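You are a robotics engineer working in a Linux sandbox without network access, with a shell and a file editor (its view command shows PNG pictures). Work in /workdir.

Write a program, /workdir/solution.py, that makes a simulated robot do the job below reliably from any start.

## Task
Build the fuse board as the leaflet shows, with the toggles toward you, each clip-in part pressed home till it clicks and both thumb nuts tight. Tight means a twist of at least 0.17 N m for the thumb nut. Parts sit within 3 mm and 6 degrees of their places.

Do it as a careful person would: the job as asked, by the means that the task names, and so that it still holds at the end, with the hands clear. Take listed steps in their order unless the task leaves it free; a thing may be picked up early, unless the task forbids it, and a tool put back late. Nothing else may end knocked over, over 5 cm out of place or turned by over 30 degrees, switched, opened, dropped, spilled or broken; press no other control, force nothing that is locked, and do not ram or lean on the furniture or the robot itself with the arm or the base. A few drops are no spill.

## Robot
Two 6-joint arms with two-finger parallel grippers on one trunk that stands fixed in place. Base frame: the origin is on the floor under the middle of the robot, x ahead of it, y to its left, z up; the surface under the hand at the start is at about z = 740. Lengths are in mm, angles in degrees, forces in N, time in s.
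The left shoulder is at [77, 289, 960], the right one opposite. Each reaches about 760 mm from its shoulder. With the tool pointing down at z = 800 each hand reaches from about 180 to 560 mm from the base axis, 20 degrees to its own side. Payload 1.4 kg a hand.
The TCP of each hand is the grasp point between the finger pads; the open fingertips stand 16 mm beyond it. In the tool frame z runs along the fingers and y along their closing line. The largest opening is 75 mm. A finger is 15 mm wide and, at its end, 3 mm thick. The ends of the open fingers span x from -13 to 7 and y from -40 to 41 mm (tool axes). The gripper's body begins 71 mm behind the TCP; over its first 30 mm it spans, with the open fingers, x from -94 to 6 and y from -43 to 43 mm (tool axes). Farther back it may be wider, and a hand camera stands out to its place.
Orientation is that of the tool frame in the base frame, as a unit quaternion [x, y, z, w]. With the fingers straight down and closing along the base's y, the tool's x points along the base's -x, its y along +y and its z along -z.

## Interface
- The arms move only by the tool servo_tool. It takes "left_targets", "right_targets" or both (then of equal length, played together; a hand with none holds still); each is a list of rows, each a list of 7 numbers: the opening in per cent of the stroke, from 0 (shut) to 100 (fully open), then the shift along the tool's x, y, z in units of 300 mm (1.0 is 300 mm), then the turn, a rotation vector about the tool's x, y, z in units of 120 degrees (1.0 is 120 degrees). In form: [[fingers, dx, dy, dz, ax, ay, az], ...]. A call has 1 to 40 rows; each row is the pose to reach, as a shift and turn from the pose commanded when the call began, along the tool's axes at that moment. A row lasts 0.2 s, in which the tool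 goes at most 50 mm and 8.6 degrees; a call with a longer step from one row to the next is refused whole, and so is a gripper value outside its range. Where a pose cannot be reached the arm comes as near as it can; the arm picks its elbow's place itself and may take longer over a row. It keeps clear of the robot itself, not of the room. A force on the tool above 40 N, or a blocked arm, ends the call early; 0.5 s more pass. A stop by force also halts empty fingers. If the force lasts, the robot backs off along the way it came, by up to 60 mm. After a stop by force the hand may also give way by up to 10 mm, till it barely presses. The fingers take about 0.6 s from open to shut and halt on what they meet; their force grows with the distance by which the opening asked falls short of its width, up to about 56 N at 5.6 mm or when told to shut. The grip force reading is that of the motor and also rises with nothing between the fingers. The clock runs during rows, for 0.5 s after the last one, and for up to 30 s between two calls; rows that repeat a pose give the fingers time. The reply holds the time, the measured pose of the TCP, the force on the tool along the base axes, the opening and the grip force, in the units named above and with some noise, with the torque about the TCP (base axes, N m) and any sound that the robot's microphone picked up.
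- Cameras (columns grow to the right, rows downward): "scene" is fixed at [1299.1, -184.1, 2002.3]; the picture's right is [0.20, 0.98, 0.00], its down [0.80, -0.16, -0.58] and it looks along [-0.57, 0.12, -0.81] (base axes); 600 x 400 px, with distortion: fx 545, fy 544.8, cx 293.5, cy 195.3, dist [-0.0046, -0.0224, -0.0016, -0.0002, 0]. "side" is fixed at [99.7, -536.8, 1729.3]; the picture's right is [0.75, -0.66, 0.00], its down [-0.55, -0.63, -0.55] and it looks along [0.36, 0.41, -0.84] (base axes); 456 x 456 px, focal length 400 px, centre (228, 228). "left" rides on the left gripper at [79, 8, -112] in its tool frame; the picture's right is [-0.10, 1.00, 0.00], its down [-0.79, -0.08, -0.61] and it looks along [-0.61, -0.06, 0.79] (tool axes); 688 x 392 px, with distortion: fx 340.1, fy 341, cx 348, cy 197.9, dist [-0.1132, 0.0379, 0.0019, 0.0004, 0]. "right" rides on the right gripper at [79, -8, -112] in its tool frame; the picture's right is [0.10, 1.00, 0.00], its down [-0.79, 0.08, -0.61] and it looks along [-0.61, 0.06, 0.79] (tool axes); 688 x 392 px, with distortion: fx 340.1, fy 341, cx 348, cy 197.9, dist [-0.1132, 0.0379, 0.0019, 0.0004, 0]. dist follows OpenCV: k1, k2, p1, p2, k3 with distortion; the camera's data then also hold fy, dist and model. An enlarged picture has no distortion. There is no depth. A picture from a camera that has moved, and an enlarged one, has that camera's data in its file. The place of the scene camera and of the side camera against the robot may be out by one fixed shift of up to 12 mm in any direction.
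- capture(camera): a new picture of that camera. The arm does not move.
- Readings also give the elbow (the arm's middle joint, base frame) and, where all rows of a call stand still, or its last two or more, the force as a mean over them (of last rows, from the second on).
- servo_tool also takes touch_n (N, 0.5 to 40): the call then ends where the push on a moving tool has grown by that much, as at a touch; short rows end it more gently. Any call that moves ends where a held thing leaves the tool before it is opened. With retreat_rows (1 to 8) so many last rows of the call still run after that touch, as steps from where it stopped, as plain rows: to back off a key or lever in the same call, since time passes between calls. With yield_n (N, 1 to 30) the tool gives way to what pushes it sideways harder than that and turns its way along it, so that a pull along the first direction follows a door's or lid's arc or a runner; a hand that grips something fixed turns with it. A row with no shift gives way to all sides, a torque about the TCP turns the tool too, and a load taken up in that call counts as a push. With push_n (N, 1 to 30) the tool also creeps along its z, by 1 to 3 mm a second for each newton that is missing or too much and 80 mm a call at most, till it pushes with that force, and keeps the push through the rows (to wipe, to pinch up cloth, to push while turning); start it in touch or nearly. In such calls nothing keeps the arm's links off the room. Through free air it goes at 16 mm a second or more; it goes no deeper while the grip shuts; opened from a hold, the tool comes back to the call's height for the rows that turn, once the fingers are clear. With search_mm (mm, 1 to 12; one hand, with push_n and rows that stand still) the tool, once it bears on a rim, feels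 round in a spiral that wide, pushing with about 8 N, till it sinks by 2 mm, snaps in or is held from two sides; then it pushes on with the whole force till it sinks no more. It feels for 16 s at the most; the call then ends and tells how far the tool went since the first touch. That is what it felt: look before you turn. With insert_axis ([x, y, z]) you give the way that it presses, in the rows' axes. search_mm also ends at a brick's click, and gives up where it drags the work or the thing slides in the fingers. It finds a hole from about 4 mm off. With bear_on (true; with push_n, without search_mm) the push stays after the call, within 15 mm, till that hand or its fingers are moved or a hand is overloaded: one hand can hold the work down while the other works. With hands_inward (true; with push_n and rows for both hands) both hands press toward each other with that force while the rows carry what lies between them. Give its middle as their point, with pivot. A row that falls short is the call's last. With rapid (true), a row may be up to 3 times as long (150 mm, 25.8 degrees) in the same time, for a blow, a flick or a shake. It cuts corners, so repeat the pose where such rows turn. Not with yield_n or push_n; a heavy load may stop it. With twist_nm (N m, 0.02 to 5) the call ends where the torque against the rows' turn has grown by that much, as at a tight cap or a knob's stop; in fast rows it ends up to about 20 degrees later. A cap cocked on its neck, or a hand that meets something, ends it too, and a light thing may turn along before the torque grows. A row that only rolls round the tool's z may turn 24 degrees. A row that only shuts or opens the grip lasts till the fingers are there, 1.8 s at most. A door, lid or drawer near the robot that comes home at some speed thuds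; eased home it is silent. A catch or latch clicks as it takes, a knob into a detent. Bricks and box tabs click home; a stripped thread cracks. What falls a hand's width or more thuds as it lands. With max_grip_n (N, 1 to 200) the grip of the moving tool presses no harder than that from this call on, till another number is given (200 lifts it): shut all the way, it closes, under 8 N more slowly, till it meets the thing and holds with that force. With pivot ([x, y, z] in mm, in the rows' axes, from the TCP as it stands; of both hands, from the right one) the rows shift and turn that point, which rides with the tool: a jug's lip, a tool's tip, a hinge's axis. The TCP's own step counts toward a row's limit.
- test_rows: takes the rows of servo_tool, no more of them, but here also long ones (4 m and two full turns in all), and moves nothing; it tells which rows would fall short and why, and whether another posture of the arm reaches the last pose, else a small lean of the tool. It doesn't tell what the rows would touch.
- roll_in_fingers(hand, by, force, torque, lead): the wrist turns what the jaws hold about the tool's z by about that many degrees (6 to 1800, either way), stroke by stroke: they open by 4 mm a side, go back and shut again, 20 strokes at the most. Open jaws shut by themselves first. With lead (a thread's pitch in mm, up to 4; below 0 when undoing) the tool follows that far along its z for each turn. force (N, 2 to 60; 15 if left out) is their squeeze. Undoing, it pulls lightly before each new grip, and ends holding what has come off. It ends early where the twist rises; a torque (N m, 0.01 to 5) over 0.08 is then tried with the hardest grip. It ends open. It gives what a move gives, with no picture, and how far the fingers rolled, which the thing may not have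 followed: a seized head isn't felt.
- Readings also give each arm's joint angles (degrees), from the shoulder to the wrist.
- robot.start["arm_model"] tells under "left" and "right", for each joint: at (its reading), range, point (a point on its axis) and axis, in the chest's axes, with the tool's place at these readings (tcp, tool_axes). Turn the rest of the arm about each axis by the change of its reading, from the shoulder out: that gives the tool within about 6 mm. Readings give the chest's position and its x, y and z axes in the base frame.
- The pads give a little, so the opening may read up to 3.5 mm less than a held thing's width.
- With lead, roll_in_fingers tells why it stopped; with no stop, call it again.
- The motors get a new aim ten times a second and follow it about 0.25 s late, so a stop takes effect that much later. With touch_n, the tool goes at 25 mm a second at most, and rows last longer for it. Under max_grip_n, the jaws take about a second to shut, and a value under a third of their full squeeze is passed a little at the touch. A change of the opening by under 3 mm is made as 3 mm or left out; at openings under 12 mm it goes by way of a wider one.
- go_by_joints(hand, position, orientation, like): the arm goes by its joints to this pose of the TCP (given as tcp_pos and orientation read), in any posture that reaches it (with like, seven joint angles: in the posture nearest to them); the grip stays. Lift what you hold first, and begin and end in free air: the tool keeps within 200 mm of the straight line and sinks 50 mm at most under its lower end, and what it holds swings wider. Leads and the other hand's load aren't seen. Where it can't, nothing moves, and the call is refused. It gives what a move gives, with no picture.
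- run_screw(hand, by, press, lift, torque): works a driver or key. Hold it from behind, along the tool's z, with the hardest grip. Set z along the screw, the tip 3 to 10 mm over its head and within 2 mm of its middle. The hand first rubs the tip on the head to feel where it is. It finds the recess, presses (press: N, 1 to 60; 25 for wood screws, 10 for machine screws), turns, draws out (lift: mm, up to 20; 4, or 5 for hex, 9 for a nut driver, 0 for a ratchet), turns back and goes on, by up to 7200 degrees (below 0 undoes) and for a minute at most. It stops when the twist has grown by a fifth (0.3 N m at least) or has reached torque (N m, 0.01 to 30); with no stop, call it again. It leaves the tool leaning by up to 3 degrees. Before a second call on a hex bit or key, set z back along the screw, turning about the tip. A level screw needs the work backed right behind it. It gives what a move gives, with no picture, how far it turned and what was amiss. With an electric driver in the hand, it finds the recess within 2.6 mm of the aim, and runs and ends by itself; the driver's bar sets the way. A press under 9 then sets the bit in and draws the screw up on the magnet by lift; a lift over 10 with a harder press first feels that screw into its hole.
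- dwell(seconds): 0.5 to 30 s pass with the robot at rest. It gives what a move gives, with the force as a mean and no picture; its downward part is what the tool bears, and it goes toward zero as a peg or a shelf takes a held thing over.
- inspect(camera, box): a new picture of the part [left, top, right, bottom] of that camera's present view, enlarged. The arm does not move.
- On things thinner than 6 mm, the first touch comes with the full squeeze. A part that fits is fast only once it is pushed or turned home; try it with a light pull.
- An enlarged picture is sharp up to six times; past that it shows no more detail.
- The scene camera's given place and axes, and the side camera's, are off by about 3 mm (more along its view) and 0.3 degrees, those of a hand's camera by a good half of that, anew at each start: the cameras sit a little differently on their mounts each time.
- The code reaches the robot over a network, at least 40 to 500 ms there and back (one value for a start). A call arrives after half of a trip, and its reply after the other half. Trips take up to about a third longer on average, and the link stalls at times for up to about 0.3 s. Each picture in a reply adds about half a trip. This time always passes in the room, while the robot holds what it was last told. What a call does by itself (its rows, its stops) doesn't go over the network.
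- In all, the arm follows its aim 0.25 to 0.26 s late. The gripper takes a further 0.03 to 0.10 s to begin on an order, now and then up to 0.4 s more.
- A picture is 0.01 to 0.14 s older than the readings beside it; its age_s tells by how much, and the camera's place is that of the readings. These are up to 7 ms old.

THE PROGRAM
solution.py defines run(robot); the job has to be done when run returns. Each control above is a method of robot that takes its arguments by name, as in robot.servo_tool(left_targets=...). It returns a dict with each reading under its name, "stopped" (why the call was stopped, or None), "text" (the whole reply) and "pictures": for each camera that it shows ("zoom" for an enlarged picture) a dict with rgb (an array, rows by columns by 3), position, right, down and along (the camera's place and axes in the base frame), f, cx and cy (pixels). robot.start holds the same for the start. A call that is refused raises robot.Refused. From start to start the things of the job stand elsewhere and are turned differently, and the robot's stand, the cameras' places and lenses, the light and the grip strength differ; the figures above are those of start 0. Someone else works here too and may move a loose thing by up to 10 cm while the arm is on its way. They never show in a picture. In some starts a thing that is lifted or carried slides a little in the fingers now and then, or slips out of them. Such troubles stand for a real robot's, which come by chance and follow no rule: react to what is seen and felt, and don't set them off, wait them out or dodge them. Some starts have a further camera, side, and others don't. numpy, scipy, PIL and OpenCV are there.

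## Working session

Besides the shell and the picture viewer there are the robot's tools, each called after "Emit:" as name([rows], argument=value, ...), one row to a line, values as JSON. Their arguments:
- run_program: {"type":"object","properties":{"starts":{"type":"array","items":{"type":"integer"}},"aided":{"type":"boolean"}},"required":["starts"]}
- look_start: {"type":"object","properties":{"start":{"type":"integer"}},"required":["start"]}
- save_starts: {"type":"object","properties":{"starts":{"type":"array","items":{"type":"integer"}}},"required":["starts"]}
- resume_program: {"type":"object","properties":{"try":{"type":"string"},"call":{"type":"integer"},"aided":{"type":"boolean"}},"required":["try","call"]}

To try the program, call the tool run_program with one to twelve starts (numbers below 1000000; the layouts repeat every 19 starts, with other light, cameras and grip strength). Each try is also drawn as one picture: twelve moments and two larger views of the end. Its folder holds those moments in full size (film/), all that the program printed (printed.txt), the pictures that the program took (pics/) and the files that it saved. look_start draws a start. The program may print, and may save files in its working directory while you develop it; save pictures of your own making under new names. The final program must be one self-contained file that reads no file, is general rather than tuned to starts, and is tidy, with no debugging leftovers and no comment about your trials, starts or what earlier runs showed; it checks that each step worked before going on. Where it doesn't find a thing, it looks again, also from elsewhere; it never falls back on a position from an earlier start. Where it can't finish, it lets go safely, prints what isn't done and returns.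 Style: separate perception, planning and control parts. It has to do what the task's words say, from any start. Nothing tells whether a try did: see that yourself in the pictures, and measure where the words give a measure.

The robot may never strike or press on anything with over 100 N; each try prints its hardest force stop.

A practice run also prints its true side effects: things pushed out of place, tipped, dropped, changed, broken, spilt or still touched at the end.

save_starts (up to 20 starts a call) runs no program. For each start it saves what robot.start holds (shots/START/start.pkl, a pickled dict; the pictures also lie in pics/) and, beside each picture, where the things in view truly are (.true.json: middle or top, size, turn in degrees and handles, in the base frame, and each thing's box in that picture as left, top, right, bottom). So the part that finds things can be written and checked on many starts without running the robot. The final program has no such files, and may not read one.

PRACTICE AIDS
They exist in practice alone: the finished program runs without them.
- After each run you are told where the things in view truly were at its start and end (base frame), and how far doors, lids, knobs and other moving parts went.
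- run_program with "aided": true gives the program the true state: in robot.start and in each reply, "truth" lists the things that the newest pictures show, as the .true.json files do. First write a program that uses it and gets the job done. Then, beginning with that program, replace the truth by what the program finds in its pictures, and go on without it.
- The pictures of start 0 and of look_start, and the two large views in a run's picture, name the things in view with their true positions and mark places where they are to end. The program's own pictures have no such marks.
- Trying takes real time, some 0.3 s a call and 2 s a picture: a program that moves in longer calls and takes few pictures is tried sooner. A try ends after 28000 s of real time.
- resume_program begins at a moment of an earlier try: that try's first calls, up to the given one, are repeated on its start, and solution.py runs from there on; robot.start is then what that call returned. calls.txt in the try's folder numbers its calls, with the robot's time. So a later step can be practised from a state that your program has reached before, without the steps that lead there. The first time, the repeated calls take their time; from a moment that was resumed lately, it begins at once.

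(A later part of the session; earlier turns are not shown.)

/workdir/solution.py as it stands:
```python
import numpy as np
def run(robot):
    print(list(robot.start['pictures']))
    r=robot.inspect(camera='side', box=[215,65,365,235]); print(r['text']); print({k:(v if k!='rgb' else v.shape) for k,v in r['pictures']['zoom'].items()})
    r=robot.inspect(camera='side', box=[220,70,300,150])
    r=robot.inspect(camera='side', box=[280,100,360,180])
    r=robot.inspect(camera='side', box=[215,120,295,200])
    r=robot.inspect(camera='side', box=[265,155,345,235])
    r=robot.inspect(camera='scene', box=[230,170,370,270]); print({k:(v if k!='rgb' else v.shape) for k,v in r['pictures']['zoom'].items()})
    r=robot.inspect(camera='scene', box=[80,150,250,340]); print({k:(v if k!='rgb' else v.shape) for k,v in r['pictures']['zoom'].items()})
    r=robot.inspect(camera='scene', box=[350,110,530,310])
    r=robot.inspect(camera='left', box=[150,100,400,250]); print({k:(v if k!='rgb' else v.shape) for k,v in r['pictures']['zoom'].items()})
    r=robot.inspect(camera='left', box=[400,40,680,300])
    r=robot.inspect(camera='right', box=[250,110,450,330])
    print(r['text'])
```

View /workdir/dev/a.png

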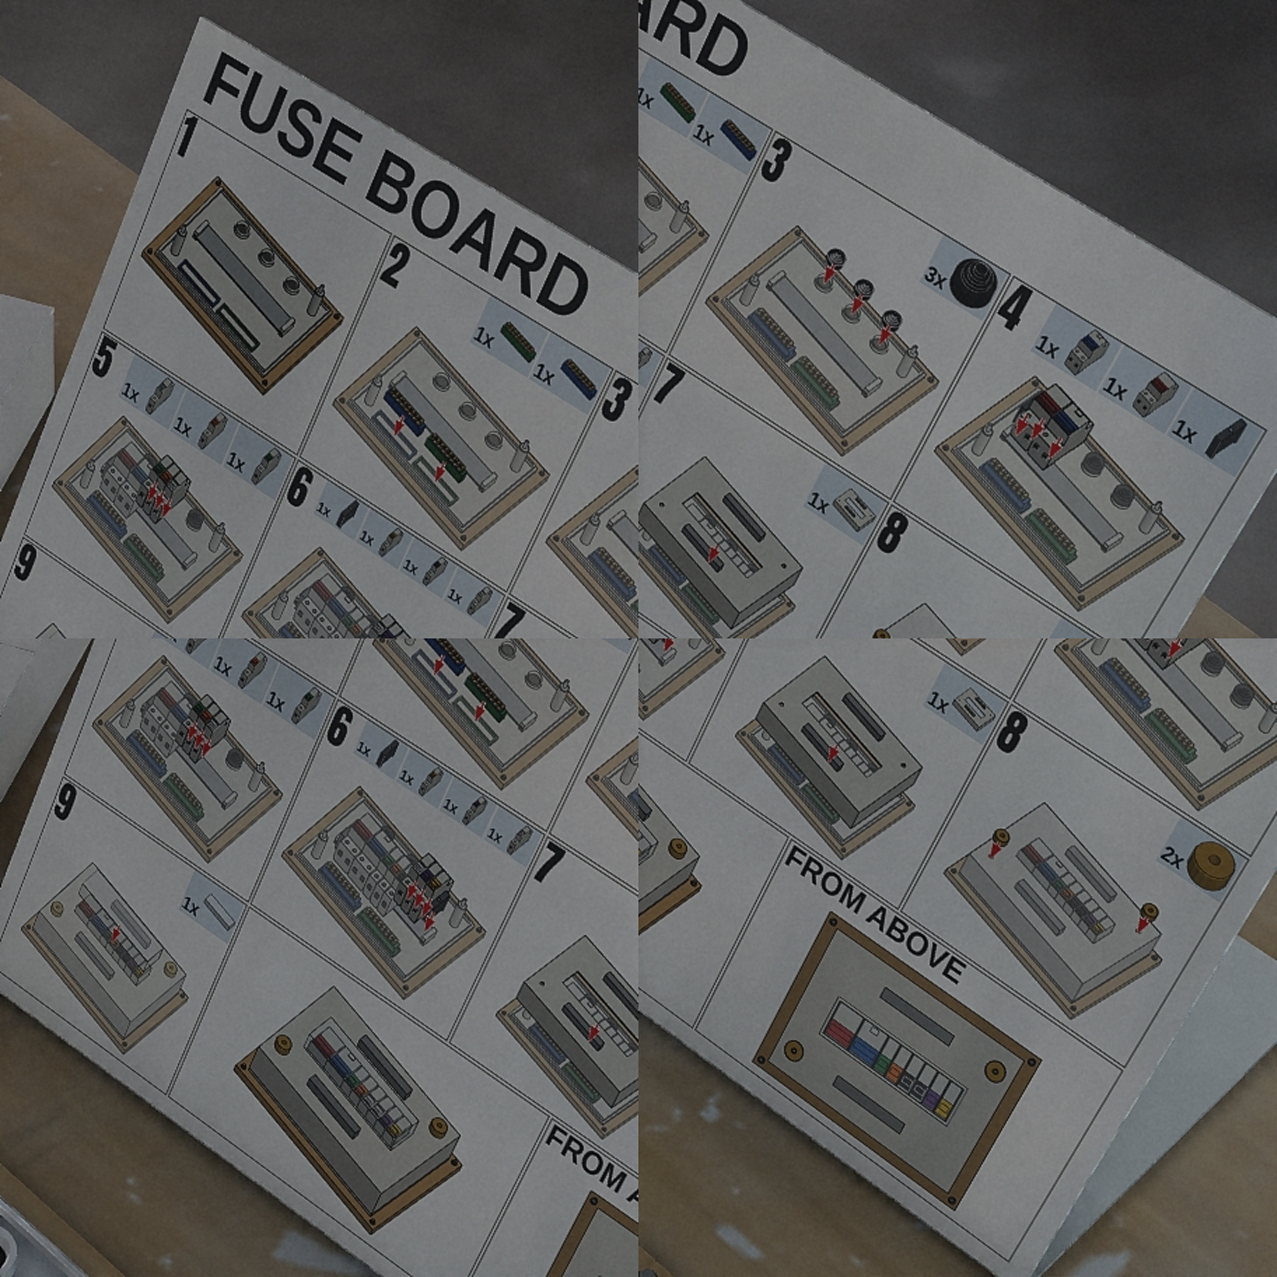

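View /workdir/dev/b.png

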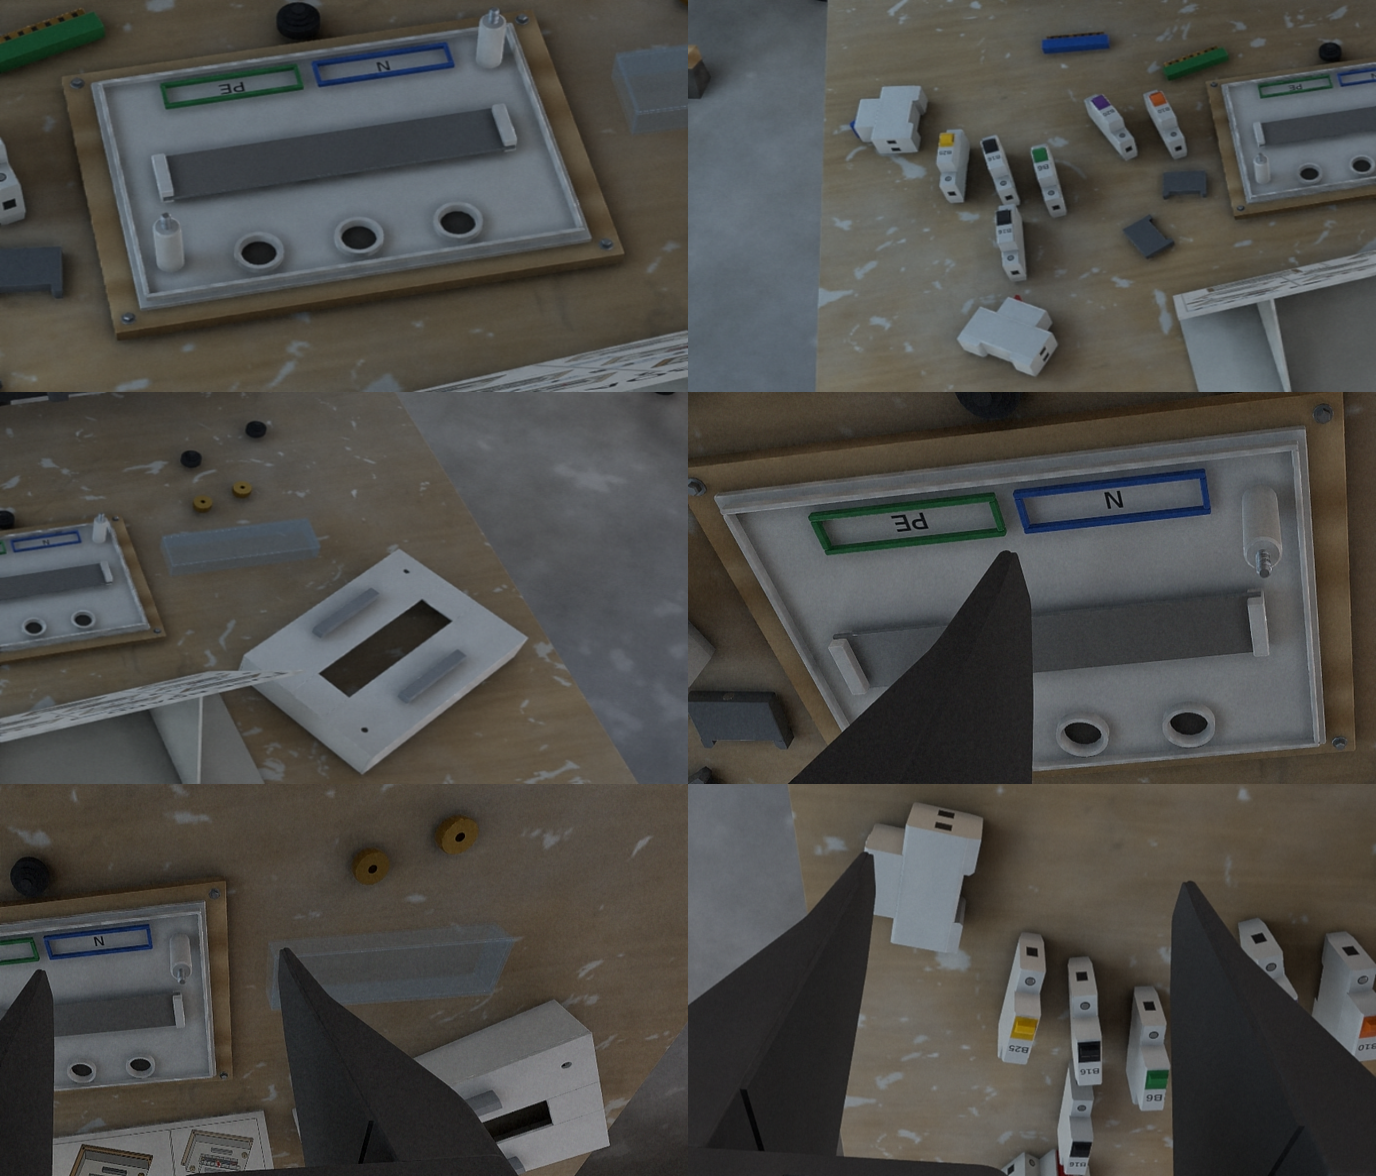

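```bash
cd /workdir; python3 -c "
import json,glob,pickle
import numpy as np
for s in range(19):
    T={}
    for f in glob.glob(f'shots/{s}/pics/*.true.json'):
        for t in json.load(open(f))['things']:
            T[(t['name'],tuple(t['centre']))]=t
    d=pickle.load(open(f'shots/{s}/start.pkl','rb'))
    print('==',s,list(d['pictures']),d['chest position'],d['chest axes'][0],d['pictures']['scene']['position'],d['pictures']['scene']['f'], d['left_tcp_pos'],d['right_tcp_pos'])
    print('  '+'; '.join('%s %d,%d,%d y%d t%d'%(k[0].replace(' toggle','').replace(' breaker','B').replace('terminal ','').replace('cable ','').replace('fuse board ','').replace(' switch',''),*t['centre'],t['yaw'],t['tilt']) for k,t in sorted(T.items())))
"; python3 -c "
import json,glob
S=set()
for f in glob.glob('/workdir/shots/*/pics/*.true.json'):
    for t in json.load(open(f))['things']: S.add((t['name'],tuple(t['size']),tuple(t.keys())))
for s in sorted(S): print(s)
"
```

```text
== 0 ['scene', 'right', 'left', 'side'] [0.0, -0.1, 960.0] [1.0, 0.0004, 0.0] [1299.1 -184.1 2002.3] 545.0 [314.4, 108.4, 987.9] [255.3, -470.6, 983.2]
  blackB 481,-397,776 y-81 t0; blackB 588,-390,776 y-90 t0; blue bar 273,-298,747 y-94 t90; blue safety 370,-521,758 y-96 t90; grommet 250,376,752 y55 t0; grommet 292,272,752 y15 t0; grommet 357,4,752 y35 t0; end stop 532,-199,745 y172 t90; end stop 600,-248,745 y-64 t90; hood 681,383,772 y-62 t0; green bar 338,-160,747 y-74 t90; greenB 506,-345,776 y-84 t0; orangeB 446,-208,776 y-77 t0; purpleB 438,-269,776 y-67 t0; red main 704,-395,758 y148 t90; yellowB 462,-446,776 y-97 t0
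== 1 ['scene', 'right', 'left', 'side'] [0.0, -0.0, 959.9] [1.0, 0.0004, 0.0] [ 761.4  639.4 1652.3] 371.5 [262.2, 80.9, 1017.7] [241.2, -487.2, 982.5]
  blackB 426,-461,776 y-100 t0; blackB 610,-412,776 y-111 t0; blue bar 299,-307,747 y-153 t90; blue safety 514,-577,758 y-135 t90; grommet 306,328,752 y102 t0; grommet 338,10,752 y-111 t0; grommet 525,131,752 y-124 t0; end stop 622,-26,745 y179 t90; end stop 636,-240,745 y-54 t90; hood 686,352,772 y-112 t0; green bar 379,-340,747 y-96 t90; greenB 477,-399,776 y-72 t0; orangeB 572,-317,776 y-119 t0; purpleB 440,-245,776 y-107 t0; red main 397,-534,758 y87 t90; yellowB 632,-518,776 y-55 t0
== 2 ['scene', 'right', 'left', 'side'] [0.0, -0.0, 960.2] [1.0, 0.0, 0.0] [ 867.1 -676.3 1519.9] 419.6 [310.5, 121.5, 986.6] [265.3, -457.1, 1020.0]
  blackB 467,-363,776 y-85 t0; blackB 725,-295,776 y-86 t0; blue bar 374,-200,747 y30 t90; blue safety 484,-472,758 y4 t90; grommet 335,109,752 y86 t0; grommet 375,491,752 y-135 t0; grommet 395,226,752 y-20 t0; end stop 280,26,745 y-43 t90; end stop 678,-143,745 y-32 t90; hood 706,386,772 y97 t0; green bar 261,-153,747 y94 t90; greenB 486,-313,776 y-80 t0; orangeB 592,-176,776 y-83 t0; purpleB 491,-271,776 y-92 t0; red main 652,97,758 y155 t90; yellowB 653,-414,776 y-79 t0
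== 3 ['scene', 'right', 'left', 'side'] [0.1, 0.0, 960.1] [1.0, 0.0, 0.0] [ 329.6 -815.  1554.4] 408.9 [273.5, 20.9, 989.2] [216.2, -510.7, 984.2]
  blackB 569,-346,776 y-85 t0; blackB 670,-294,776 y-96 t0; blue bar 558,-191,747 y41 t90; blue safety 343,-337,758 y36 t90; grommet 328,17,752 y27 t0; grommet 374,121,752 y-37 t0; grommet 696,119,752 y-158 t0; end stop 338,-80,745 y-32 t90; end stop 407,-187,745 y137 t90; hood 667,325,772 y-90 t0; green bar 351,-438,747 y-12 t90; greenB 466,-349,776 y-111 t0; orangeB 546,-256,776 y-98 t0; purpleB 426,-254,776 y-88 t0; red main 776,-394,758 y87 t90; yellowB 671,-418,776 y-59 t0
== 4 ['scene', 'right', 'left', 'side'] [0.1, -0.1, 959.8] [1.0, 0.0, 0.0] [ 976.3  553.6 1685.6] 411.1 [297.0, 399.0, 984.4] [206.5, -512.3, 985.5]
  blackB 460,-485,776 y-95 t0; blackB 491,-410,776 y-60 t0; blue bar 296,-142,747 y-12 t90; blue safety 656,-294,776 y-61 t0; grommet 289,126,752 y-5 t0; grommet 444,123,752 y-22 t0; grommet 516,171,752 y49 t0; end stop 318,-55,745 y178 t90; end stop 624,-52,745 y48 t90; hood 749,315,772 y33 t0; green bar 316,-429,747 y-92 t90; greenB 370,-322,776 y-86 t0; orangeB 518,-306,776 y-87 t0; purpleB 481,-348,776 y-90 t0; red main 641,-168,758 y17 t90; yellowB 724,-485,776 y-123 t0
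== 5 ['scene', 'right', 'left', 'side'] [0.0, -0.2, 960.0] [1.0, 0.0004, 0.0] [ 971.1 -369.3 1740.1] 447.3 [260.2, 85.7, 987.4] [259.8, -471.2, 1018.6]
  blackB 487,-407,776 y-73 t0; blackB 634,-366,776 y-71 t0; blue bar 290,-112,747 y-49 t90; blue safety 589,-262,758 y-120 t90; grommet 266,355,752 y-30 t0; grommet 351,163,752 y-94 t0; grommet 508,186,752 y-79 t0; end stop 632,-1,745 y153 t90; end stop 637,-82,745 y44 t90; hood 652,335,772 y-97 t0; green bar 286,-208,747 y-26 t90; greenB 364,-321,776 y-58 t0; orangeB 459,-235,776 y-81 t0; purpleB 472,-322,776 y-79 t0; red main 543,-540,758 y-48 t90; yellowB 601,-442,776 y-108 t0
== 6 ['scene', 'right', 'left', 'side'] [-0.0, -0.0, 960.0] [1.0, 0.0, 0.0] [1285.   751.6 1720.4] 545.0 [316.0, 118.0, 986.7] [260.5, -470.1, 1025.7]
  blackB 365,-411,776 y-73 t0; blackB 473,-390,776 y-87 t0; blue bar 282,-333,747 y-25 t90; blue safety 665,-117,758 y-14 t90; grommet 284,235,752 y142 t0; grommet 650,57,752 y-19 t0; grommet 658,162,752 y144 t0; end stop 270,-80,745 y100 t90; end stop 619,-370,745 y-95 t90; hood 738,322,772 y174 t0; green bar 519,-174,747 y-167 t90; greenB 439,-341,776 y-89 t0; orangeB 450,-232,776 y-110 t0; purpleB 475,-305,776 y-89 t0; red main 587,-271,758 y-33 t90; yellowB 680,-440,776 y-79 t0
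== 7 ['scene', 'right', 'left', 'side'] [0.0, 0.0, 960.1] [1.0, 0.0004, 0.0] [  61.7 1198.3 1615.6] 545.0 [264.2, 81.0, 987.2] [241.3, -487.2, 983.9]
  blackB 499,-352,776 y-98 t0; blackB 653,-336,776 y-81 t0; blue bar 255,-187,747 y124 t90; blue safety 650,-202,758 y125 t90; grommet 336,257,752 y137 t0; grommet 425,366,752 y44 t0; grommet 584,530,752 y-144 t0; end stop 419,-270,745 y-91 t90; end stop 721,-31,745 y151 t90; hood 774,390,772 y-105 t0; green bar 271,-381,747 y71 t90; greenB 541,-288,776 y-87 t0; orangeB 489,-150,776 y-105 t0; purpleB 458,-201,776 y-100 t0; red main 377,34,776 y142 t0; yellowB 720,-418,776 y-74 t0
== 8 ['scene', 'right', 'left', 'side'] [0.1, -0.0, 959.9] [1.0, 0.0, 0.0] [1219.    42.4 1637.4] 510.1 [279.2, 430.6, 985.7] [322.0, -229.7, 986.8]
  blackB 409,-417,776 y-83 t0; blackB 542,-411,776 y-89 t0; blue bar 677,-180,747 y64 t90; blue safety 665,-64,758 y-51 t90; grommet 235,382,752 y122 t0; grommet 275,441,752 y49 t0; grommet 374,366,752 y-137 t0; end stop 311,-130,745 y28 t90; end stop 658,78,745 y-82 t90; hood 652,327,772 y-1 t0; green bar 534,-293,747 y-92 t90; greenB 396,-361,776 y-75 t0; orangeB 449,-265,776 y-91 t0; purpleB 582,-184,776 y-71 t0; red main 465,-506,758 y31 t90; yellowB 637,-457,776 y-95 t0
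== 9 ['scene', 'right', 'left', 'side'] [0.1, -0.2, 960.0] [1.0, 0.0004, 0.0] [1501.   780.6 1680.8] 545.0 [259.1, 93.3, 1018.7] [270.6, -456.3, 983.3]
  blackB 533,-385,776 y-80 t0; blackB 669,-276,776 y-77 t0; blue bar 323,44,747 y68 t90; blue safety 422,-165,758 y156 t90; grommet 254,242,752 y130 t0; grommet 317,353,752 y129 t0; grommet 680,76,752 y49 t0; end stop 290,-90,745 y-156 t90; end stop 684,-206,745 y171 t90; hood 767,414,772 y86 t0; green bar 400,-332,747 y-60 t90; greenB 495,-314,776 y-88 t0; orangeB 546,-200,776 y-114 t0; purpleB 502,-279,776 y-89 t0; red main 797,-389,758 y-46 t90; yellowB 663,-403,776 y-96 t0
== 10 ['scene', 'right', 'left', 'side'] [-0.1, 0.0, 959.9] [1.0, 0.0, 0.0] [ 193.4  710.4 1553.3] 395.1 [274.5, 23.0, 990.1] [337.7, -298.0, 986.6]
  blackB 453,-527,776 y-86 t0; blackB 502,-468,776 y-105 t0; blue bar 305,-131,747 y-171 t90; blue safety 736,-559,758 y67 t90; grommet 249,-61,752 y-88 t0; grommet 474,179,752 y-150 t0; grommet 628,-32,752 y-1 t0; end stop 595,-436,745 y76 t90; end stop 635,-204,745 y71 t90; hood 732,245,772 y132 t0; green bar 310,-547,747 y13 t90; greenB 371,-462,776 y-55 t0; orangeB 358,-365,776 y-89 t0; purpleB 455,-326,776 y-97 t0; red main 671,-318,758 y-27 t90; yellowB 619,-548,776 y-78 t0
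== 11 ['scene', 'right', 'left', 'side'] [-0.1, -0.0, 960.1] [1.0, 0.0, 0.0] [1073.6 -469.9 1600.5] 418.2 [271.1, 46.6, 988.4] [213.7, -510.4, 1011.8]
  blackB 486,-452,776 y-97 t0; blackB 628,-452,776 y-98 t0; blue bar 291,-418,747 y-150 t90; blue safety 338,-226,758 y59 t90; grommet 238,244,752 y8 t0; grommet 308,170,752 y62 t0; grommet 312,-11,752 y144 t0; end stop 626,-233,745 y93 t90; end stop 656,-12,745 y19 t90; hood 619,337,772 y-91 t0; green bar 485,-533,747 y-156 t90; greenB 498,-398,776 y-86 t0; orangeB 508,-258,776 y-105 t0; purpleB 400,-335,776 y-96 t0; red main 635,-339,758 y139 t90; yellowB 689,-498,776 y-93 t0
== 12 ['scene', 'right', 'left', 'side'] [-0.0, 0.0, 960.0] [1.0, 0.0, 0.0] [ 158.3  469.4 1719.8] 368.7 [302.9, 386.0, 983.9] [192.2, -516.3, 984.0]
  blackB 576,-407,776 y-125 t0; blackB 591,-492,776 y-108 t0; blue bar 340,-127,747 y-97 t90; blue safety 535,-632,758 y86 t90; grommet 290,138,752 y14 t0; grommet 453,191,752 y-90 t0; grommet 627,-23,752 y-83 t0; end stop 247,-154,745 y-111 t90; end stop 645,-131,745 y170 t90; hood 765,291,772 y-65 t0; green bar 332,-489,747 y166 t90; greenB 469,-467,776 y-85 t0; orangeB 409,-330,776 y-121 t0; purpleB 466,-394,776 y-105 t0; red main 554,-283,776 y-109 t0; yellowB 595,-559,776 y-89 t0
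== 13 ['scene', 'right', 'left', 'side'] [-0.1, 0.0, 960.0] [1.0, 0.0, 0.0] [ 701.   609.3 1753.9] 379.9 [298.8, 149.1, 988.5] [260.5, -460.0, 1015.9]
  blackB 497,-339,776 y-86 t0; blackB 508,-405,776 y-89 t0; blue bar 395,-234,747 y23 t90; blue safety 330,-496,758 y110 t90; grommet 205,278,752 y-178 t0; grommet 312,100,752 y-20 t0; grommet 434,214,752 y-42 t0; end stop 286,36,745 y9 t90; end stop 636,-127,745 y-85 t90; hood 723,356,772 y-144 t0; green bar 355,-43,747 y-84 t90; greenB 355,-341,776 y-99 t0; orangeB 506,-171,776 y-87 t0; purpleB 572,-239,776 y-59 t0; red main 247,-330,758 y-171 t90; yellowB 616,-408,776 y-74 t0
== 14 ['scene', 'right', 'left', 'side'] [-0.0, 0.0, 960.2] [1.0, 0.0, 0.0] [1180.2  822.4 1628.3] 545.0 [271.7, 47.2, 988.3] [219.2, -506.7, 984.5]
  blackB 484,-441,776 y-93 t0; blackB 604,-434,776 y-100 t0; blue bar 803,-370,747 y140 t90; blue safety 420,-555,758 y-53 t90; grommet 274,302,752 y154 t0; grommet 399,303,752 y0 t0; grommet 436,412,752 y-1 t0; end stop 301,-432,745 y59 t90; end stop 317,-139,745 y-136 t90; hood 671,312,772 y-10 t0; green bar 387,-292,747 y-95 t90; greenB 502,-398,776 y-97 t0; orangeB 521,-212,776 y-89 t0; purpleB 470,-290,776 y-117 t0; red main 580,-283,758 y-88 t90; yellowB 577,-492,776 y-85 t0
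== 15 ['scene', 'right', 'left', 'side'] [0.3, 0.0, 959.9] [1.0, 0.0, 0.0] [ -56.6 -848.  1965.9] 513.2 [293.1, 406.1, 979.1] [290.6, -269.1, 986.3]
  blackB 446,-441,776 y-105 t0; blackB 681,-368,776 y-100 t0; blue bar 330,-146,747 y-159 t90; blue safety 295,-403,758 y-110 t90; grommet 224,431,752 y-155 t0; grommet 241,291,752 y-160 t0; grommet 625,59,752 y144 t0; end stop 262,-300,745 y-68 t90; end stop 357,-223,745 y-28 t90; hood 693,321,772 y-71 t0; green bar 785,-429,747 y15 t90; greenB 574,-342,776 y-106 t0; orangeB 549,-284,776 y-85 t0; purpleB 447,-319,776 y-81 t0; red main 438,-563,758 y-69 t90; yellowB 590,-488,776 y-85 t0
== 16 ['scene', 'right', 'left', 'side'] [-0.1, 0.0, 960.0] [1.0, 0.0004, 0.0] [1503.3  -20.5 1999.3] 545.0 [297.6, 395.8, 986.0] [304.9, -253.4, 986.6]
  blackB 415,-513,776 y-83 t0; blackB 587,-451,776 y-99 t0; blue bar 703,-496,747 y116 t90; blue safety 634,-361,758 y-150 t90; grommet 217,98,752 y150 t0; grommet 353,-210,752 y-30 t0; grommet 425,438,752 y126 t0; end stop 340,-29,745 y-171 t90; end stop 662,40,745 y-108 t90; hood 778,214,772 y161 t0; green bar 397,-595,747 y60 t90; greenB 369,-387,776 y-89 t0; orangeB 548,-271,776 y-80 t0; purpleB 472,-361,776 y-74 t0; red main 650,-128,758 y-56 t90; yellowB 583,-553,776 y-64 t0
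== 17 ['scene', 'right', 'left', 'side'] [-0.2, 0.2, 960.2] [1.0, 0.0004, 0.0] [ 975.  -491.4 1732.1] 444.5 [315.9, 107.0, 988.3] [250.4, -479.4, 982.8]
  blackB 454,-345,776 y-82 t0; blackB 560,-359,776 y-90 t0; blue bar 485,-455,747 y-52 t90; blue safety 325,-321,758 y-89 t90; grommet 462,450,752 y40 t0; grommet 578,216,752 y-96 t0; grommet 645,-16,752 y-96 t0; end stop 315,-96,745 y179 t90; end stop 583,-151,745 y-93 t90; hood 713,416,772 y-47 t0; green bar 550,-211,747 y13 t90; greenB 572,-287,776 y-113 t0; orangeB 497,-132,776 y-77 t0; purpleB 426,-234,776 y-70 t0; red main 754,-282,758 y-89 t90; yellowB 596,-435,776 y-96 t0
== 18 ['scene', 'right', 'left', 'side'] [-0.0, 0.0, 960.1] [1.0, 0.0004, 0.0] [ 163.9  820.3 1571.8] 361.0 [299.4, 147.9, 987.1] [282.7, -431.5, 984.6]
  blackB 453,-325,776 y-116 t0; blackB 679,-250,776 y-61 t0; blue bar 664,-133,747 y168 t90; blue safety 265,-332,758 y-72 t90; grommet 303,204,752 y-11 t0; grommet 393,437,752 y-113 t0; grommet 400,368,752 y174 t0; end stop 329,74,745 y57 t90; end stop 374,-81,745 y-97 t90; hood 640,456,772 y105 t0; green bar 245,-51,747 y-75 t90; greenB 568,-239,776 y-84 t0; orangeB 568,-98,776 y-53 t0; purpleB 485,-177,776 y-86 t0; red main 655,54,758 y58 t90; yellowB 653,-331,776 y-92 t0
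('black toggle breaker', (18.0, 84.0, 73.0), ('name', 'centre', 'size', 'yaw', 'tilt', 'foot_top_z'))
('black toggle breaker', (18.0, 84.0, 73.0), ('name', 'centre', 'size', 'yaw', 'tilt', 'foot_top_z', 'box'))
('blue terminal bar', (80.0, 14.0, 24.0), ('name', 'centre', 'size', 'yaw', 'tilt', 'foot_top_z'))
('blue terminal bar', (80.0, 14.0, 24.0), ('name', 'centre', 'size', 'yaw', 'tilt', 'foot_top_z', 'box'))
('blue toggle safety switch', (36.0, 84.0, 73.0), ('name', 'centre', 'size', 'yaw', 'tilt', 'foot_top_z'))
('blue toggle safety switch', (36.0, 84.0, 73.0), ('name', 'centre', 'size', 'yaw', 'tilt', 'foot_top_z', 'box'))
('cable grommet', (28.0, 28.0, 25.0), ('name', 'centre', 'size', 'yaw', 'tilt', 'foot_top_z'))
('cable grommet', (28.0, 28.0, 25.0), ('name', 'centre', 'size', 'yaw', 'tilt', 'foot_top_z', 'box'))
('end stop', (10.0, 48.0, 36.0), ('name', 'centre', 'size', 'yaw', 'tilt', 'foot_top_z'))
('end stop', (10.0, 48.0, 36.0), ('name', 'centre', 'size', 'yaw', 'tilt', 'foot_top_z', 'box'))
('fuse board hood', (270.0, 190.0, 64.0), ('name', 'centre', 'size', 'yaw', 'tilt', 'foot_top_z'))
('fuse board hood', (270.0, 190.0, 64.0), ('name', 'centre', 'size', 'yaw', 'tilt', 'foot_top_z', 'box'))
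('green terminal bar', (80.0, 14.0, 24.0), ('name', 'centre', 'size', 'yaw', 'tilt', 'foot_top_z'))
('green terminal bar', (80.0, 14.0, 24.0), ('name', 'centre', 'size', 'yaw', 'tilt', 'foot_top_z', 'box'))
('green toggle breaker', (18.0, 84.0, 73.0), ('name', 'centre', 'size', 'yaw', 'tilt', 'foot_top_z'))
('green toggle breaker', (18.0, 84.0, 73.0), ('name', 'centre', 'size', 'yaw', 'tilt', 'foot_top_z', 'box'))
('orange toggle breaker', (18.0, 84.0, 73.0), ('name', 'centre', 'size', 'yaw', 'tilt', 'foot_top_z'))
('orange toggle breaker', (18.0, 84.0, 73.0), ('name', 'centre', 'size', 'yaw', 'tilt', 'foot_top_z', 'box'))
('purple toggle breaker', (18.0, 84.0, 73.0), ('name', 'centre', 'size', 'yaw', 'tilt', 'foot_top_z'))
('purple toggle breaker', (18.0, 84.0, 73.0), ('name', 'centre', 'size', 'yaw', 'tilt', 'foot_top_z', 'box'))
('red toggle main switch', (36.0, 84.0, 73.0), ('name', 'centre', 'size', 'yaw', 'tilt', 'foot_top_z'))
('red toggle main switch', (36.0, 84.0, 73.0), ('name', 'centre', 'size', 'yaw', 'tilt', 'foot_top_z', 'box'))
('yellow toggle breaker', (18.0, 84.0, 73.0), ('name', 'centre', 'size', 'yaw', 'tilt', 'foot_top_z'))
('yellow toggle breaker', (18.0, 84.0, 73.0), ('name', 'centre', 'size', 'yaw', 'tilt', 'foot_top_z', 'box'))
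```

View /workdir/dev/scenes1.png

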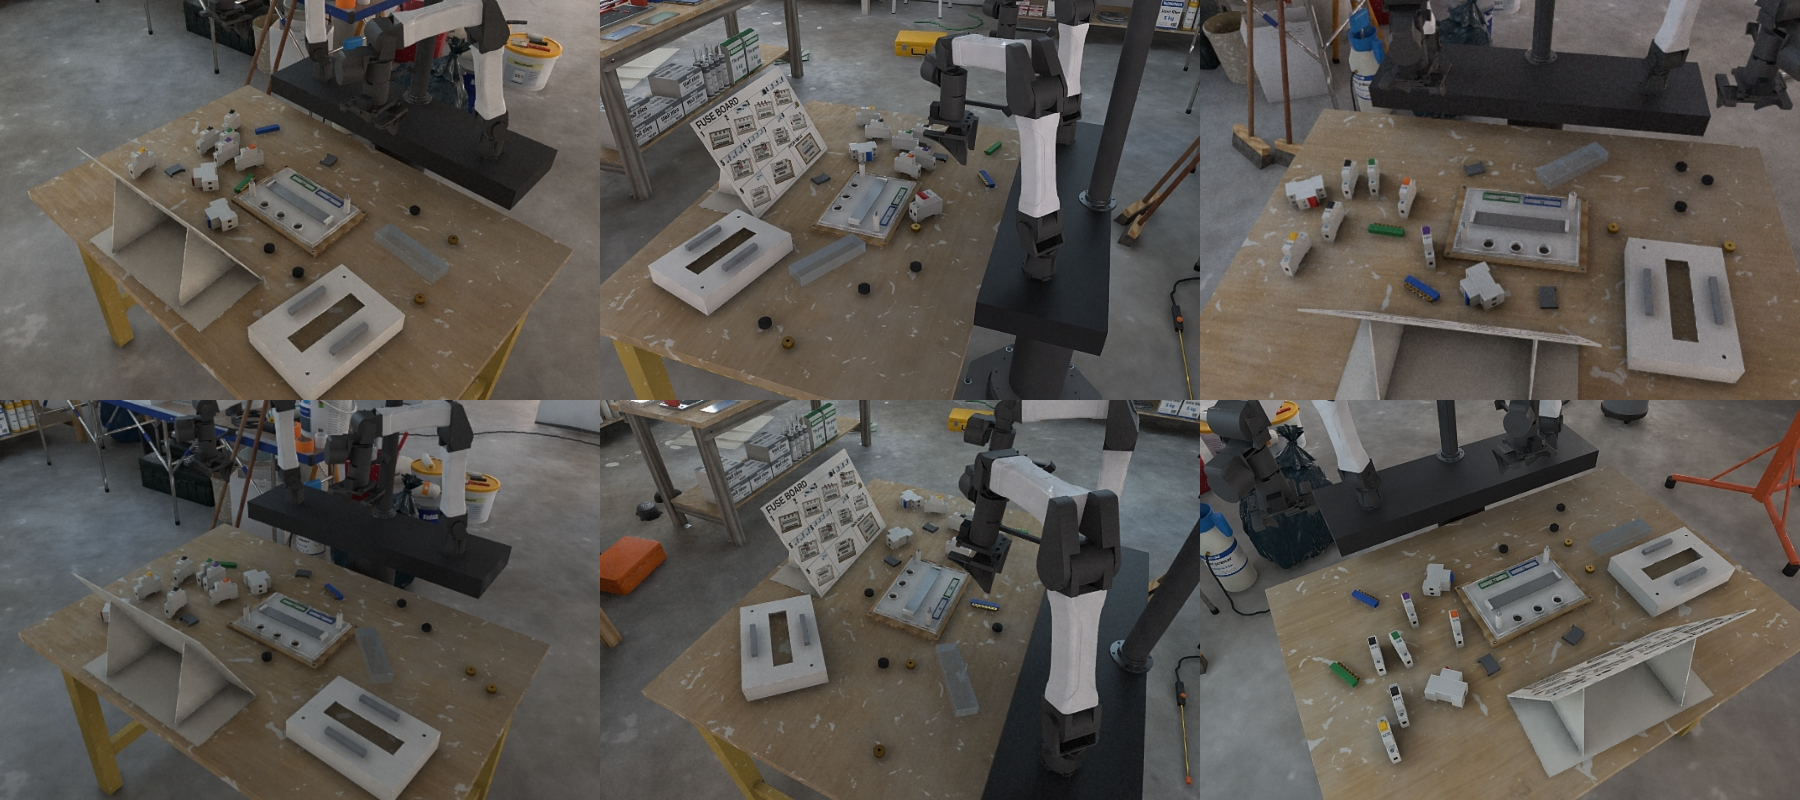

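View /workdir/dev/scenes2.png

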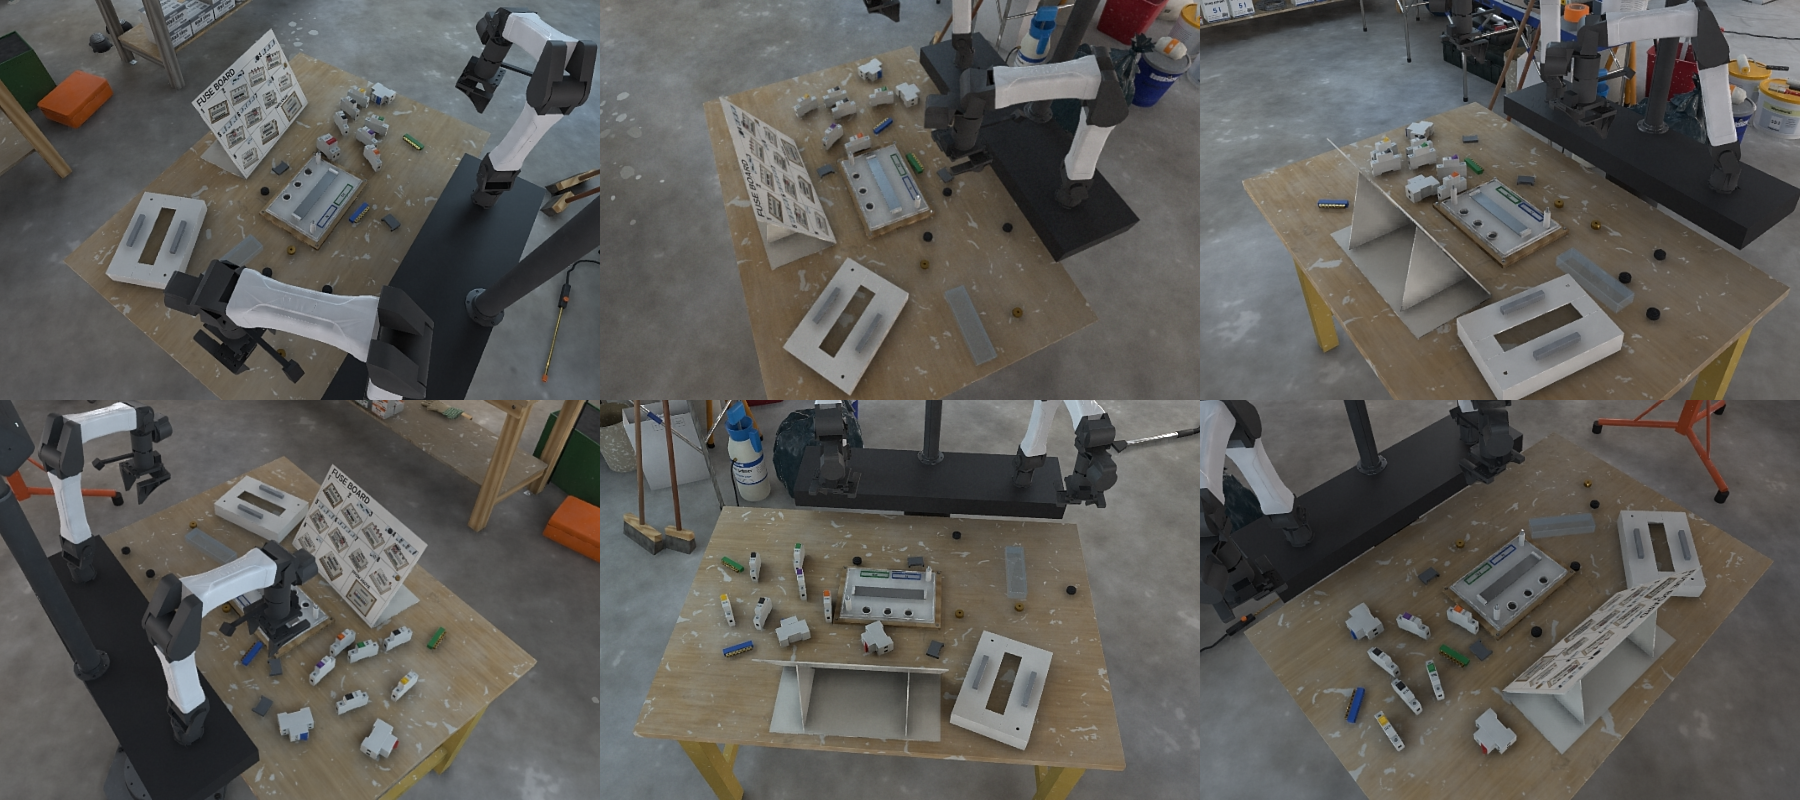

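```bash
cd /workdir; cat > dev/kin.py <<'E'
import numpy as np
from scipy.spatial.transform import Rotation as Rot
SIDE={'left':1,'right':-1}
LIM=np.array([[-148,173],[-88,118],[2,175],[-88,88],[2,178],[-118,118]],float)
def rx(a):
    c,s=np.cos(np.radians(a)),np.sin(np.radians(a));return np.array([[1,0,0],[0,c,-s],[0,s,c]])
def ry(a):
    c,s=np.cos(np.radians(a)),np.sin(np.radians(a));return np.array([[c,0,s],[0,1,0],[-s,0,c]])
def rz(a):
    c,s=np.cos(np.radians(a)),np.sin(np.radians(a));return np.array([[c,-s,0],[s,c,0],[0,0,1]])
def pose(R=np.eye(3),p=(0,0,0)):
    T=np.eye(4);T[:3,:3]=R;T[:3,3]=p;return T
def inv(T):
    return pose(T[:3,:3].T,-T[:3,:3].T@T[:3,3])
def frames(h,q):
    s=SIDE[h];F=[pose(rz(-s*q[0]),(60,300*s,960))]
    for R,p in ((ry(q[1]),(20,0,0)),(ry(q[2]),(0,0,264)),(ry(q[3]),(-60,0,245)),(rx(-s*(q[4]-90)),(0,0,74)),(rz(-s*q[5]),(0,0,35.3)),(np.eye(3),(44,0,131))):
        F.append(F[-1]@pose(R,p))
    return F
def fk(h,q): return frames(h,q)[-1]
def ik(h,T):
    s=SIDE[h];R=T[:3,:3];W=T[:3,3]-R@[44,0,166.3]-[60,300*s,960]
    az=np.degrees(np.arctan2(W[1],W[0]));M=rz(-az)@R
    b=np.degrees(np.arcsin(np.clip(-M[1,2],-1,1)));th=np.degrees(np.arctan2(M[0,2],M[2,2]))%360;c=np.degrees(np.arctan2(M[1,0],M[1,1]))
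    r=np.hypot(W[0],W[1])-20-74*np.sin(np.radians(th));z=W[2]-74*np.cos(np.radians(th))
    L1,L2=264,np.hypot(60,245);d=np.hypot(r,z);k=(d*d-L1*L1-L2*L2)/(2*L1*L2)
    if abs(k)>1: return None
    e=np.arccos(k);q2=np.degrees(np.arctan2(r,z)-np.arctan2(L2*np.sin(e),L1+L2*np.cos(e)));q3=np.degrees(e+np.arctan2(60,245))
    q=np.array([-s*az,q2,q3,th-q2-q3,90-s*b,-s*c])
    return q if (q>=LIM[:,0]).all() and (q<=LIM[:,1]).all() else None
def down(yaw=0,tilt=0,side=0):
    "yaw: direction the camera looks to; tilt: fingers lean that way"
    return rz(yaw)@ry(180-tilt)@rx(side)
def read(r,h): return pose(Rot.from_quat(r[h+'_orientation']).as_matrix(),r[h+'_tcp_pos'])
def joints(r,h): return np.array(r[h+'_joint angles'])[[0,1,3,4,5,6]]
def diff(A,B):
    return B[:3,3]-A[:3,3],np.degrees(Rot.from_matrix(B[:3,:3]@A[:3,:3].T).as_rotvec())
E
cat > dev/exp1.py <<'E'
np.set_printoptions(precision=1,suppress=True,linewidth=200)
import pickle
LOG=[]
class Arm:
    def __init__(s,robot,h):
        s.r=robot;s.h=h;s.cmd=read(robot.start,h);s.g=100
    def go(s,T,step=30,hold=2,**kw):
        D=inv(s.cmd)@T;rv=np.degrees(Rot.from_matrix(D[:3,:3]).as_rotvec())
        n=int(max(1,np.ceil(np.linalg.norm(D[:3,3])/step),np.ceil(np.linalg.norm(rv)/7)))
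        rows=[[s.g,*(D[:3,3]*min(k,n)/n/300),*(rv*min(k,n)/n/120)] for k in range(1,n+1+hold)]
        r=s.r.servo_tool(**{s.h+'_targets':[list(map(float,x)) for x in rows]},**kw)
        s.cmd=T.copy();s.last=r
        print(s.h,'t',r['time_s'],'cmd',T[:3,3],'err',*diff(T,read(r,s.h)),'F',r[s.h+'_ft_force'],r['stopped'],list(r.get('pictures',{})))
        LOG.append(('go',s.h,T,{k:v for k,v in r.items() if k!='pictures'}))
        return r
def run(robot):
    L=Arm(robot,'left');R=Arm(robot,'right')
    r=L.go(pose(down(-20),(400,90,950)));print(r['text'])
    r=robot.capture(camera='left');print(r['text'],r.keys())
    r=L.go(pose(down(-20),(420,60,900)))
    r=robot.capture(camera='left')
    r=L.go(pose(down(0,40),(520,80,950)))
    r=robot.capture(camera='left')
    r=robot.inspect(camera='left',box=[100,100,444,296])
    r=L.go(pose(down(0,0),(350,60,950)))
    r=robot.capture(camera='left')
    r=R.go(pose(down(90,45),(300,-230,1000)))
    r=robot.capture(camera='right')
    r=robot.capture(camera='scene')
    r=robot.capture(camera='side')
    r=L.go(pose(down(-90,0),(350,60,950)))
    r=robot.capture(camera='right')
    r=robot.capture(camera='left')
    r=robot.inspect(camera='scene',box=[220,20,420,153])
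    r=robot.test_rows(left_targets=[[100,0,1.5,0,0,0,0]]);print(r['text'],r.keys())
    r=robot.go_by_joints(hand='left',position=[350,200,950],orientation=[0,1,0,0]);print(r['text'])
    r=robot.dwell(seconds=1);print(r['text'])
E
cat dev/kin.py dev/exp1.py > solution.py
python3 -c "
exec(open('dev/kin.py').read())
import pickle
np.set_printoptions(precision=1,suppress=True,linewidth=200)
d=pickle.load(open('shots/0/start.pkl','rb'))
for h in SIDE:
    print(diff(fk(h,joints(d,h)),read(d,h)),ik(h,read(d,h)),joints(d,h))
for h,T in (('left',pose(down(-20),(400,90,950))),('left',pose(down(-20),(420,60,900))),('left',pose(down(0,40),(520,80,950))),('left',pose(down(0,0),(350,60,950))),('right',pose(down(90,45),(300,-230,1000))),('left',pose(down(-90,0),(350,60,950)))): print(ik(h,T))
"
```

```text
(array([ 0. , -0.2, -0.2]), array([ 0.1,  0.1, -0. ])) [32.3 17.4 82.6 79.  89.  31.4] [32.3 17.3 82.7 78.9 89.  31.4]
(array([0.2, 0.2, 0.1]), array([ 0.,  0., -0.])) [-35.3   5.6  98.2  77.1  90.6 -34.4] [-35.3   5.5  98.3  77.   90.6 -34.5]
[30.5 40.8 56.1 83.2 90.  10.5]
[32.4 50.5 50.5 79.  90.  12.4]
[ 29.6  29.6  79.7  34.6 108.5  23.5]
[35.7 31.8 70.6 77.6 90.  35.7]
[ -3.9  -5.8 109.6  80.1  45.1 -95.5]
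[ 44.4  30.4  72.7  76.8  90.  -45.6]
```

Emit:
run_program(starts=[0], aided=true)

```text
start 0: the program ran to its end; ended at 19 s after 20 calls; force stops 0; side effects: none; picture: runs/003_start0/film.png
truly, at the start (base frame, mm): fuse board hood middle [681.0, 383.0, 772.0], turned -62.0 degrees; red toggle main switch middle [704.0, -395.0, 758.0], turned 148.0 degrees; blue toggle safety switch middle [370.0, -521.0, 758.0], turned -96.0 degrees; green toggle breaker middle [506.0, -345.0, 776.0], turned -84.0 degrees; orange toggle breaker middle [446.0, -208.0, 776.0], turned -77.0 degrees; black toggle breaker middle [481.0, -397.0, 776.0], turned -81.0 degrees; black toggle breaker middle [588.0, -390.0, 776.0], turned -90.0 degrees; purple toggle breaker middle [438.0, -269.0, 776.0], turned -67.0 degrees; yellow toggle breaker middle [462.0, -446.0, 776.0], turned -97.0 degrees; end stop middle [600.0, -248.0, 745.0], turned -64.0 degrees; end stop middle [532.0, -199.0, 745.0], turned 172.0 degrees; blue terminal bar middle [273.0, -298.0, 747.0], turned -94.0 degrees; green terminal bar middle [338.0, -160.0, 747.0], turned -74.0 degrees; cable grommet middle [292.0, 272.0, 752.0], turned 15.0 degrees; cable grommet middle [250.0, 376.0, 752.0], turned 55.0 degrees; cable grommet middle [357.0, 4.0, 752.0], turned 35.0 degrees
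truly, at the end (base frame, mm): fuse board hood middle [681.0, 383.0, 772.0], turned -62.0 degrees; red toggle main switch middle [704.0, -395.0, 758.0], turned 148.0 degrees; blue toggle safety switch middle [370.0, -521.0, 758.0], turned -96.0 degrees; green toggle breaker middle [506.0, -345.0, 776.0], turned -84.0 degrees; orange toggle breaker middle [446.0, -208.0, 776.0], turned -77.0 degrees; black toggle breaker middle [481.0, -397.0, 776.0], turned -81.0 degrees; black toggle breaker middle [588.0, -390.0, 776.0], turned -90.0 degrees; purple toggle breaker middle [438.0, -269.0, 776.0], turned -67.0 degrees; yellow toggle breaker middle [462.0, -446.0, 776.0], turned -97.0 degrees; end stop middle [600.0, -248.0, 745.0], turned -64.0 degrees; end stop middle [532.0, -199.0, 745.0], turned 172.0 degrees; blue terminal bar middle [273.0, -298.0, 747.0], turned -94.0 degrees; green terminal bar middle [338.0, -160.0, 747.0], turned -74.0 degrees; cable grommet middle [292.0, 272.0, 752.0], turned 15.0 degrees; cable grommet middle [250.0, 376.0, 752.0], turned 55.0 degrees; cable grommet middle [357.0, 4.0, 752.0], turned 35.0 degrees
bow: [96.9, -326.0, 1223.0]
left joints allow a turn about the tool's z of: [130.0, -110.0]
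chest position: [0.0, -0.1, 960.0]
chest axes: [[1.0, 0.0, 0.0], [0.0, 1.0, 0.0], [0.0, 0.0, 1.0]]
taken dict_keys(['stopped', 'text', 'taken', 'truth', 'pictures'])
left t 3.4 cmd [420.  60. 900.] err [-8.3  4.5  7.6] [-0.1  1.2 -0.5] F [-5.0, 4.1, 0.1] None []
left t 5.9 cmd [520.  80. 950.] err [ -4.6  -4.1 -14.6] [ 1.   2.7 -1.5] F [5.8, -3.2, 2.0] None []
left t 8.2 cmd [350.  60. 950.] err [ 3.1  3.8 -4.2] [ 0.8 -1.  -0.5] F [-1.6, 2.2, -1.0] None []
right t 12.4 cmd [ 300. -230. 1000.] err [ 2.1 -4.6  0.3] [-1.2 -1.  -0.8] F [-0.8, -0.8, 0.2] None []
left t 16.4 cmd [350.  60. 950.] err [ 1.7  4.  -7.8] [1.9 0.8 1.1] F [3.7, -4.3, 0.6] None []
left hand would fall short: row 1 (row 1: joint 4 at its end (1 is at the shoulder); short by 372.0 mm and 0.0 degrees; no clear posture reaches the last pose from here) dict_keys(['stopped', 'text', 'left hand would fall short', 'truth', 'pictures'])
time_s: 17.8
left_tcp_pos: [347.6, 207.4, 947.8]
left_orientation: [0.036, 0.999, 0.01, -0.019]
left_ft_force: [4.1, -0.4, 1.1]
left_wrist_torque: [0.08, 0.1, -0.05]
left_width: 75.0
left_gripper_force: 0.0
left_joint angles: [16.4, 18.5, 0.0, 90.8, 73.1, 90.7, 12.3]
left_elbow: [160.0, 270.9, 1210.0]
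right_tcp_pos: [301.8, -234.2, 1000.4]
right_orientation: [-0.655, 0.657, 0.256, 0.271]
right_ft_force: [-1.7, 0.6, -0.2]
right_wrist_torque: [-0.03, -0.05, -0.06]
right_width: 75.0
right_gripper_force: 0.1
right_joint angles: [-4.2, -6.6, 0.0, 109.8, 79.2, 46.2, -95.1]
right_elbow: [49.9, -299.0, 1222.0]
chest position: [0.0, -0.1, 960.0]
chest axes: [[1.0, 0.0001, 0.0], [-0.0001, 1.0, 0.0], [0.0, 0.0, 1.0]]
time_s: 19.4
left_tcp_pos: [349.0, 204.3, 946.2]
left_orientation: [0.007, 1.0, 0.01, -0.015]
left_ft_force: [4.8, -0.8, 0.8]
left_mean force: [4.58, -1.08, 1.27]
left_wrist_torque: [0.05, 0.07, -0.06]
left_width: 75.0
left_gripper_force: 0.0
left_joint angles: [16.4, 18.5, 0.0, 91.0, 72.4, 90.6, 15.6]
left_elbow: [158.9, 271.1, 1210.1]
right_tcp_pos: [301.8, -234.1, 1000.4]
right_orientation: [-0.655, 0.657, 0.256, 0.271]
right_ft_force: [-1.3, -0.4, -0.4]
right_mean force: [-1.31, 0.5, -0.3]
right_wrist_torque: [-0.09, -0.04, 0.0]
right_width: 75.0
right_gripper_force: 0.1
right_joint angles: [-4.2, -6.6, 0.0, 109.8, 79.3, 46.2, -95.1]
right_elbow: [49.9, -299.0, 1222.0]
chest position: [0.0, -0.1, 960.0]
chest axes: [[1.0, 0.0, 0.0], [0.0, 1.0, 0.0], [0.0, 0.0, 1.0]]
```

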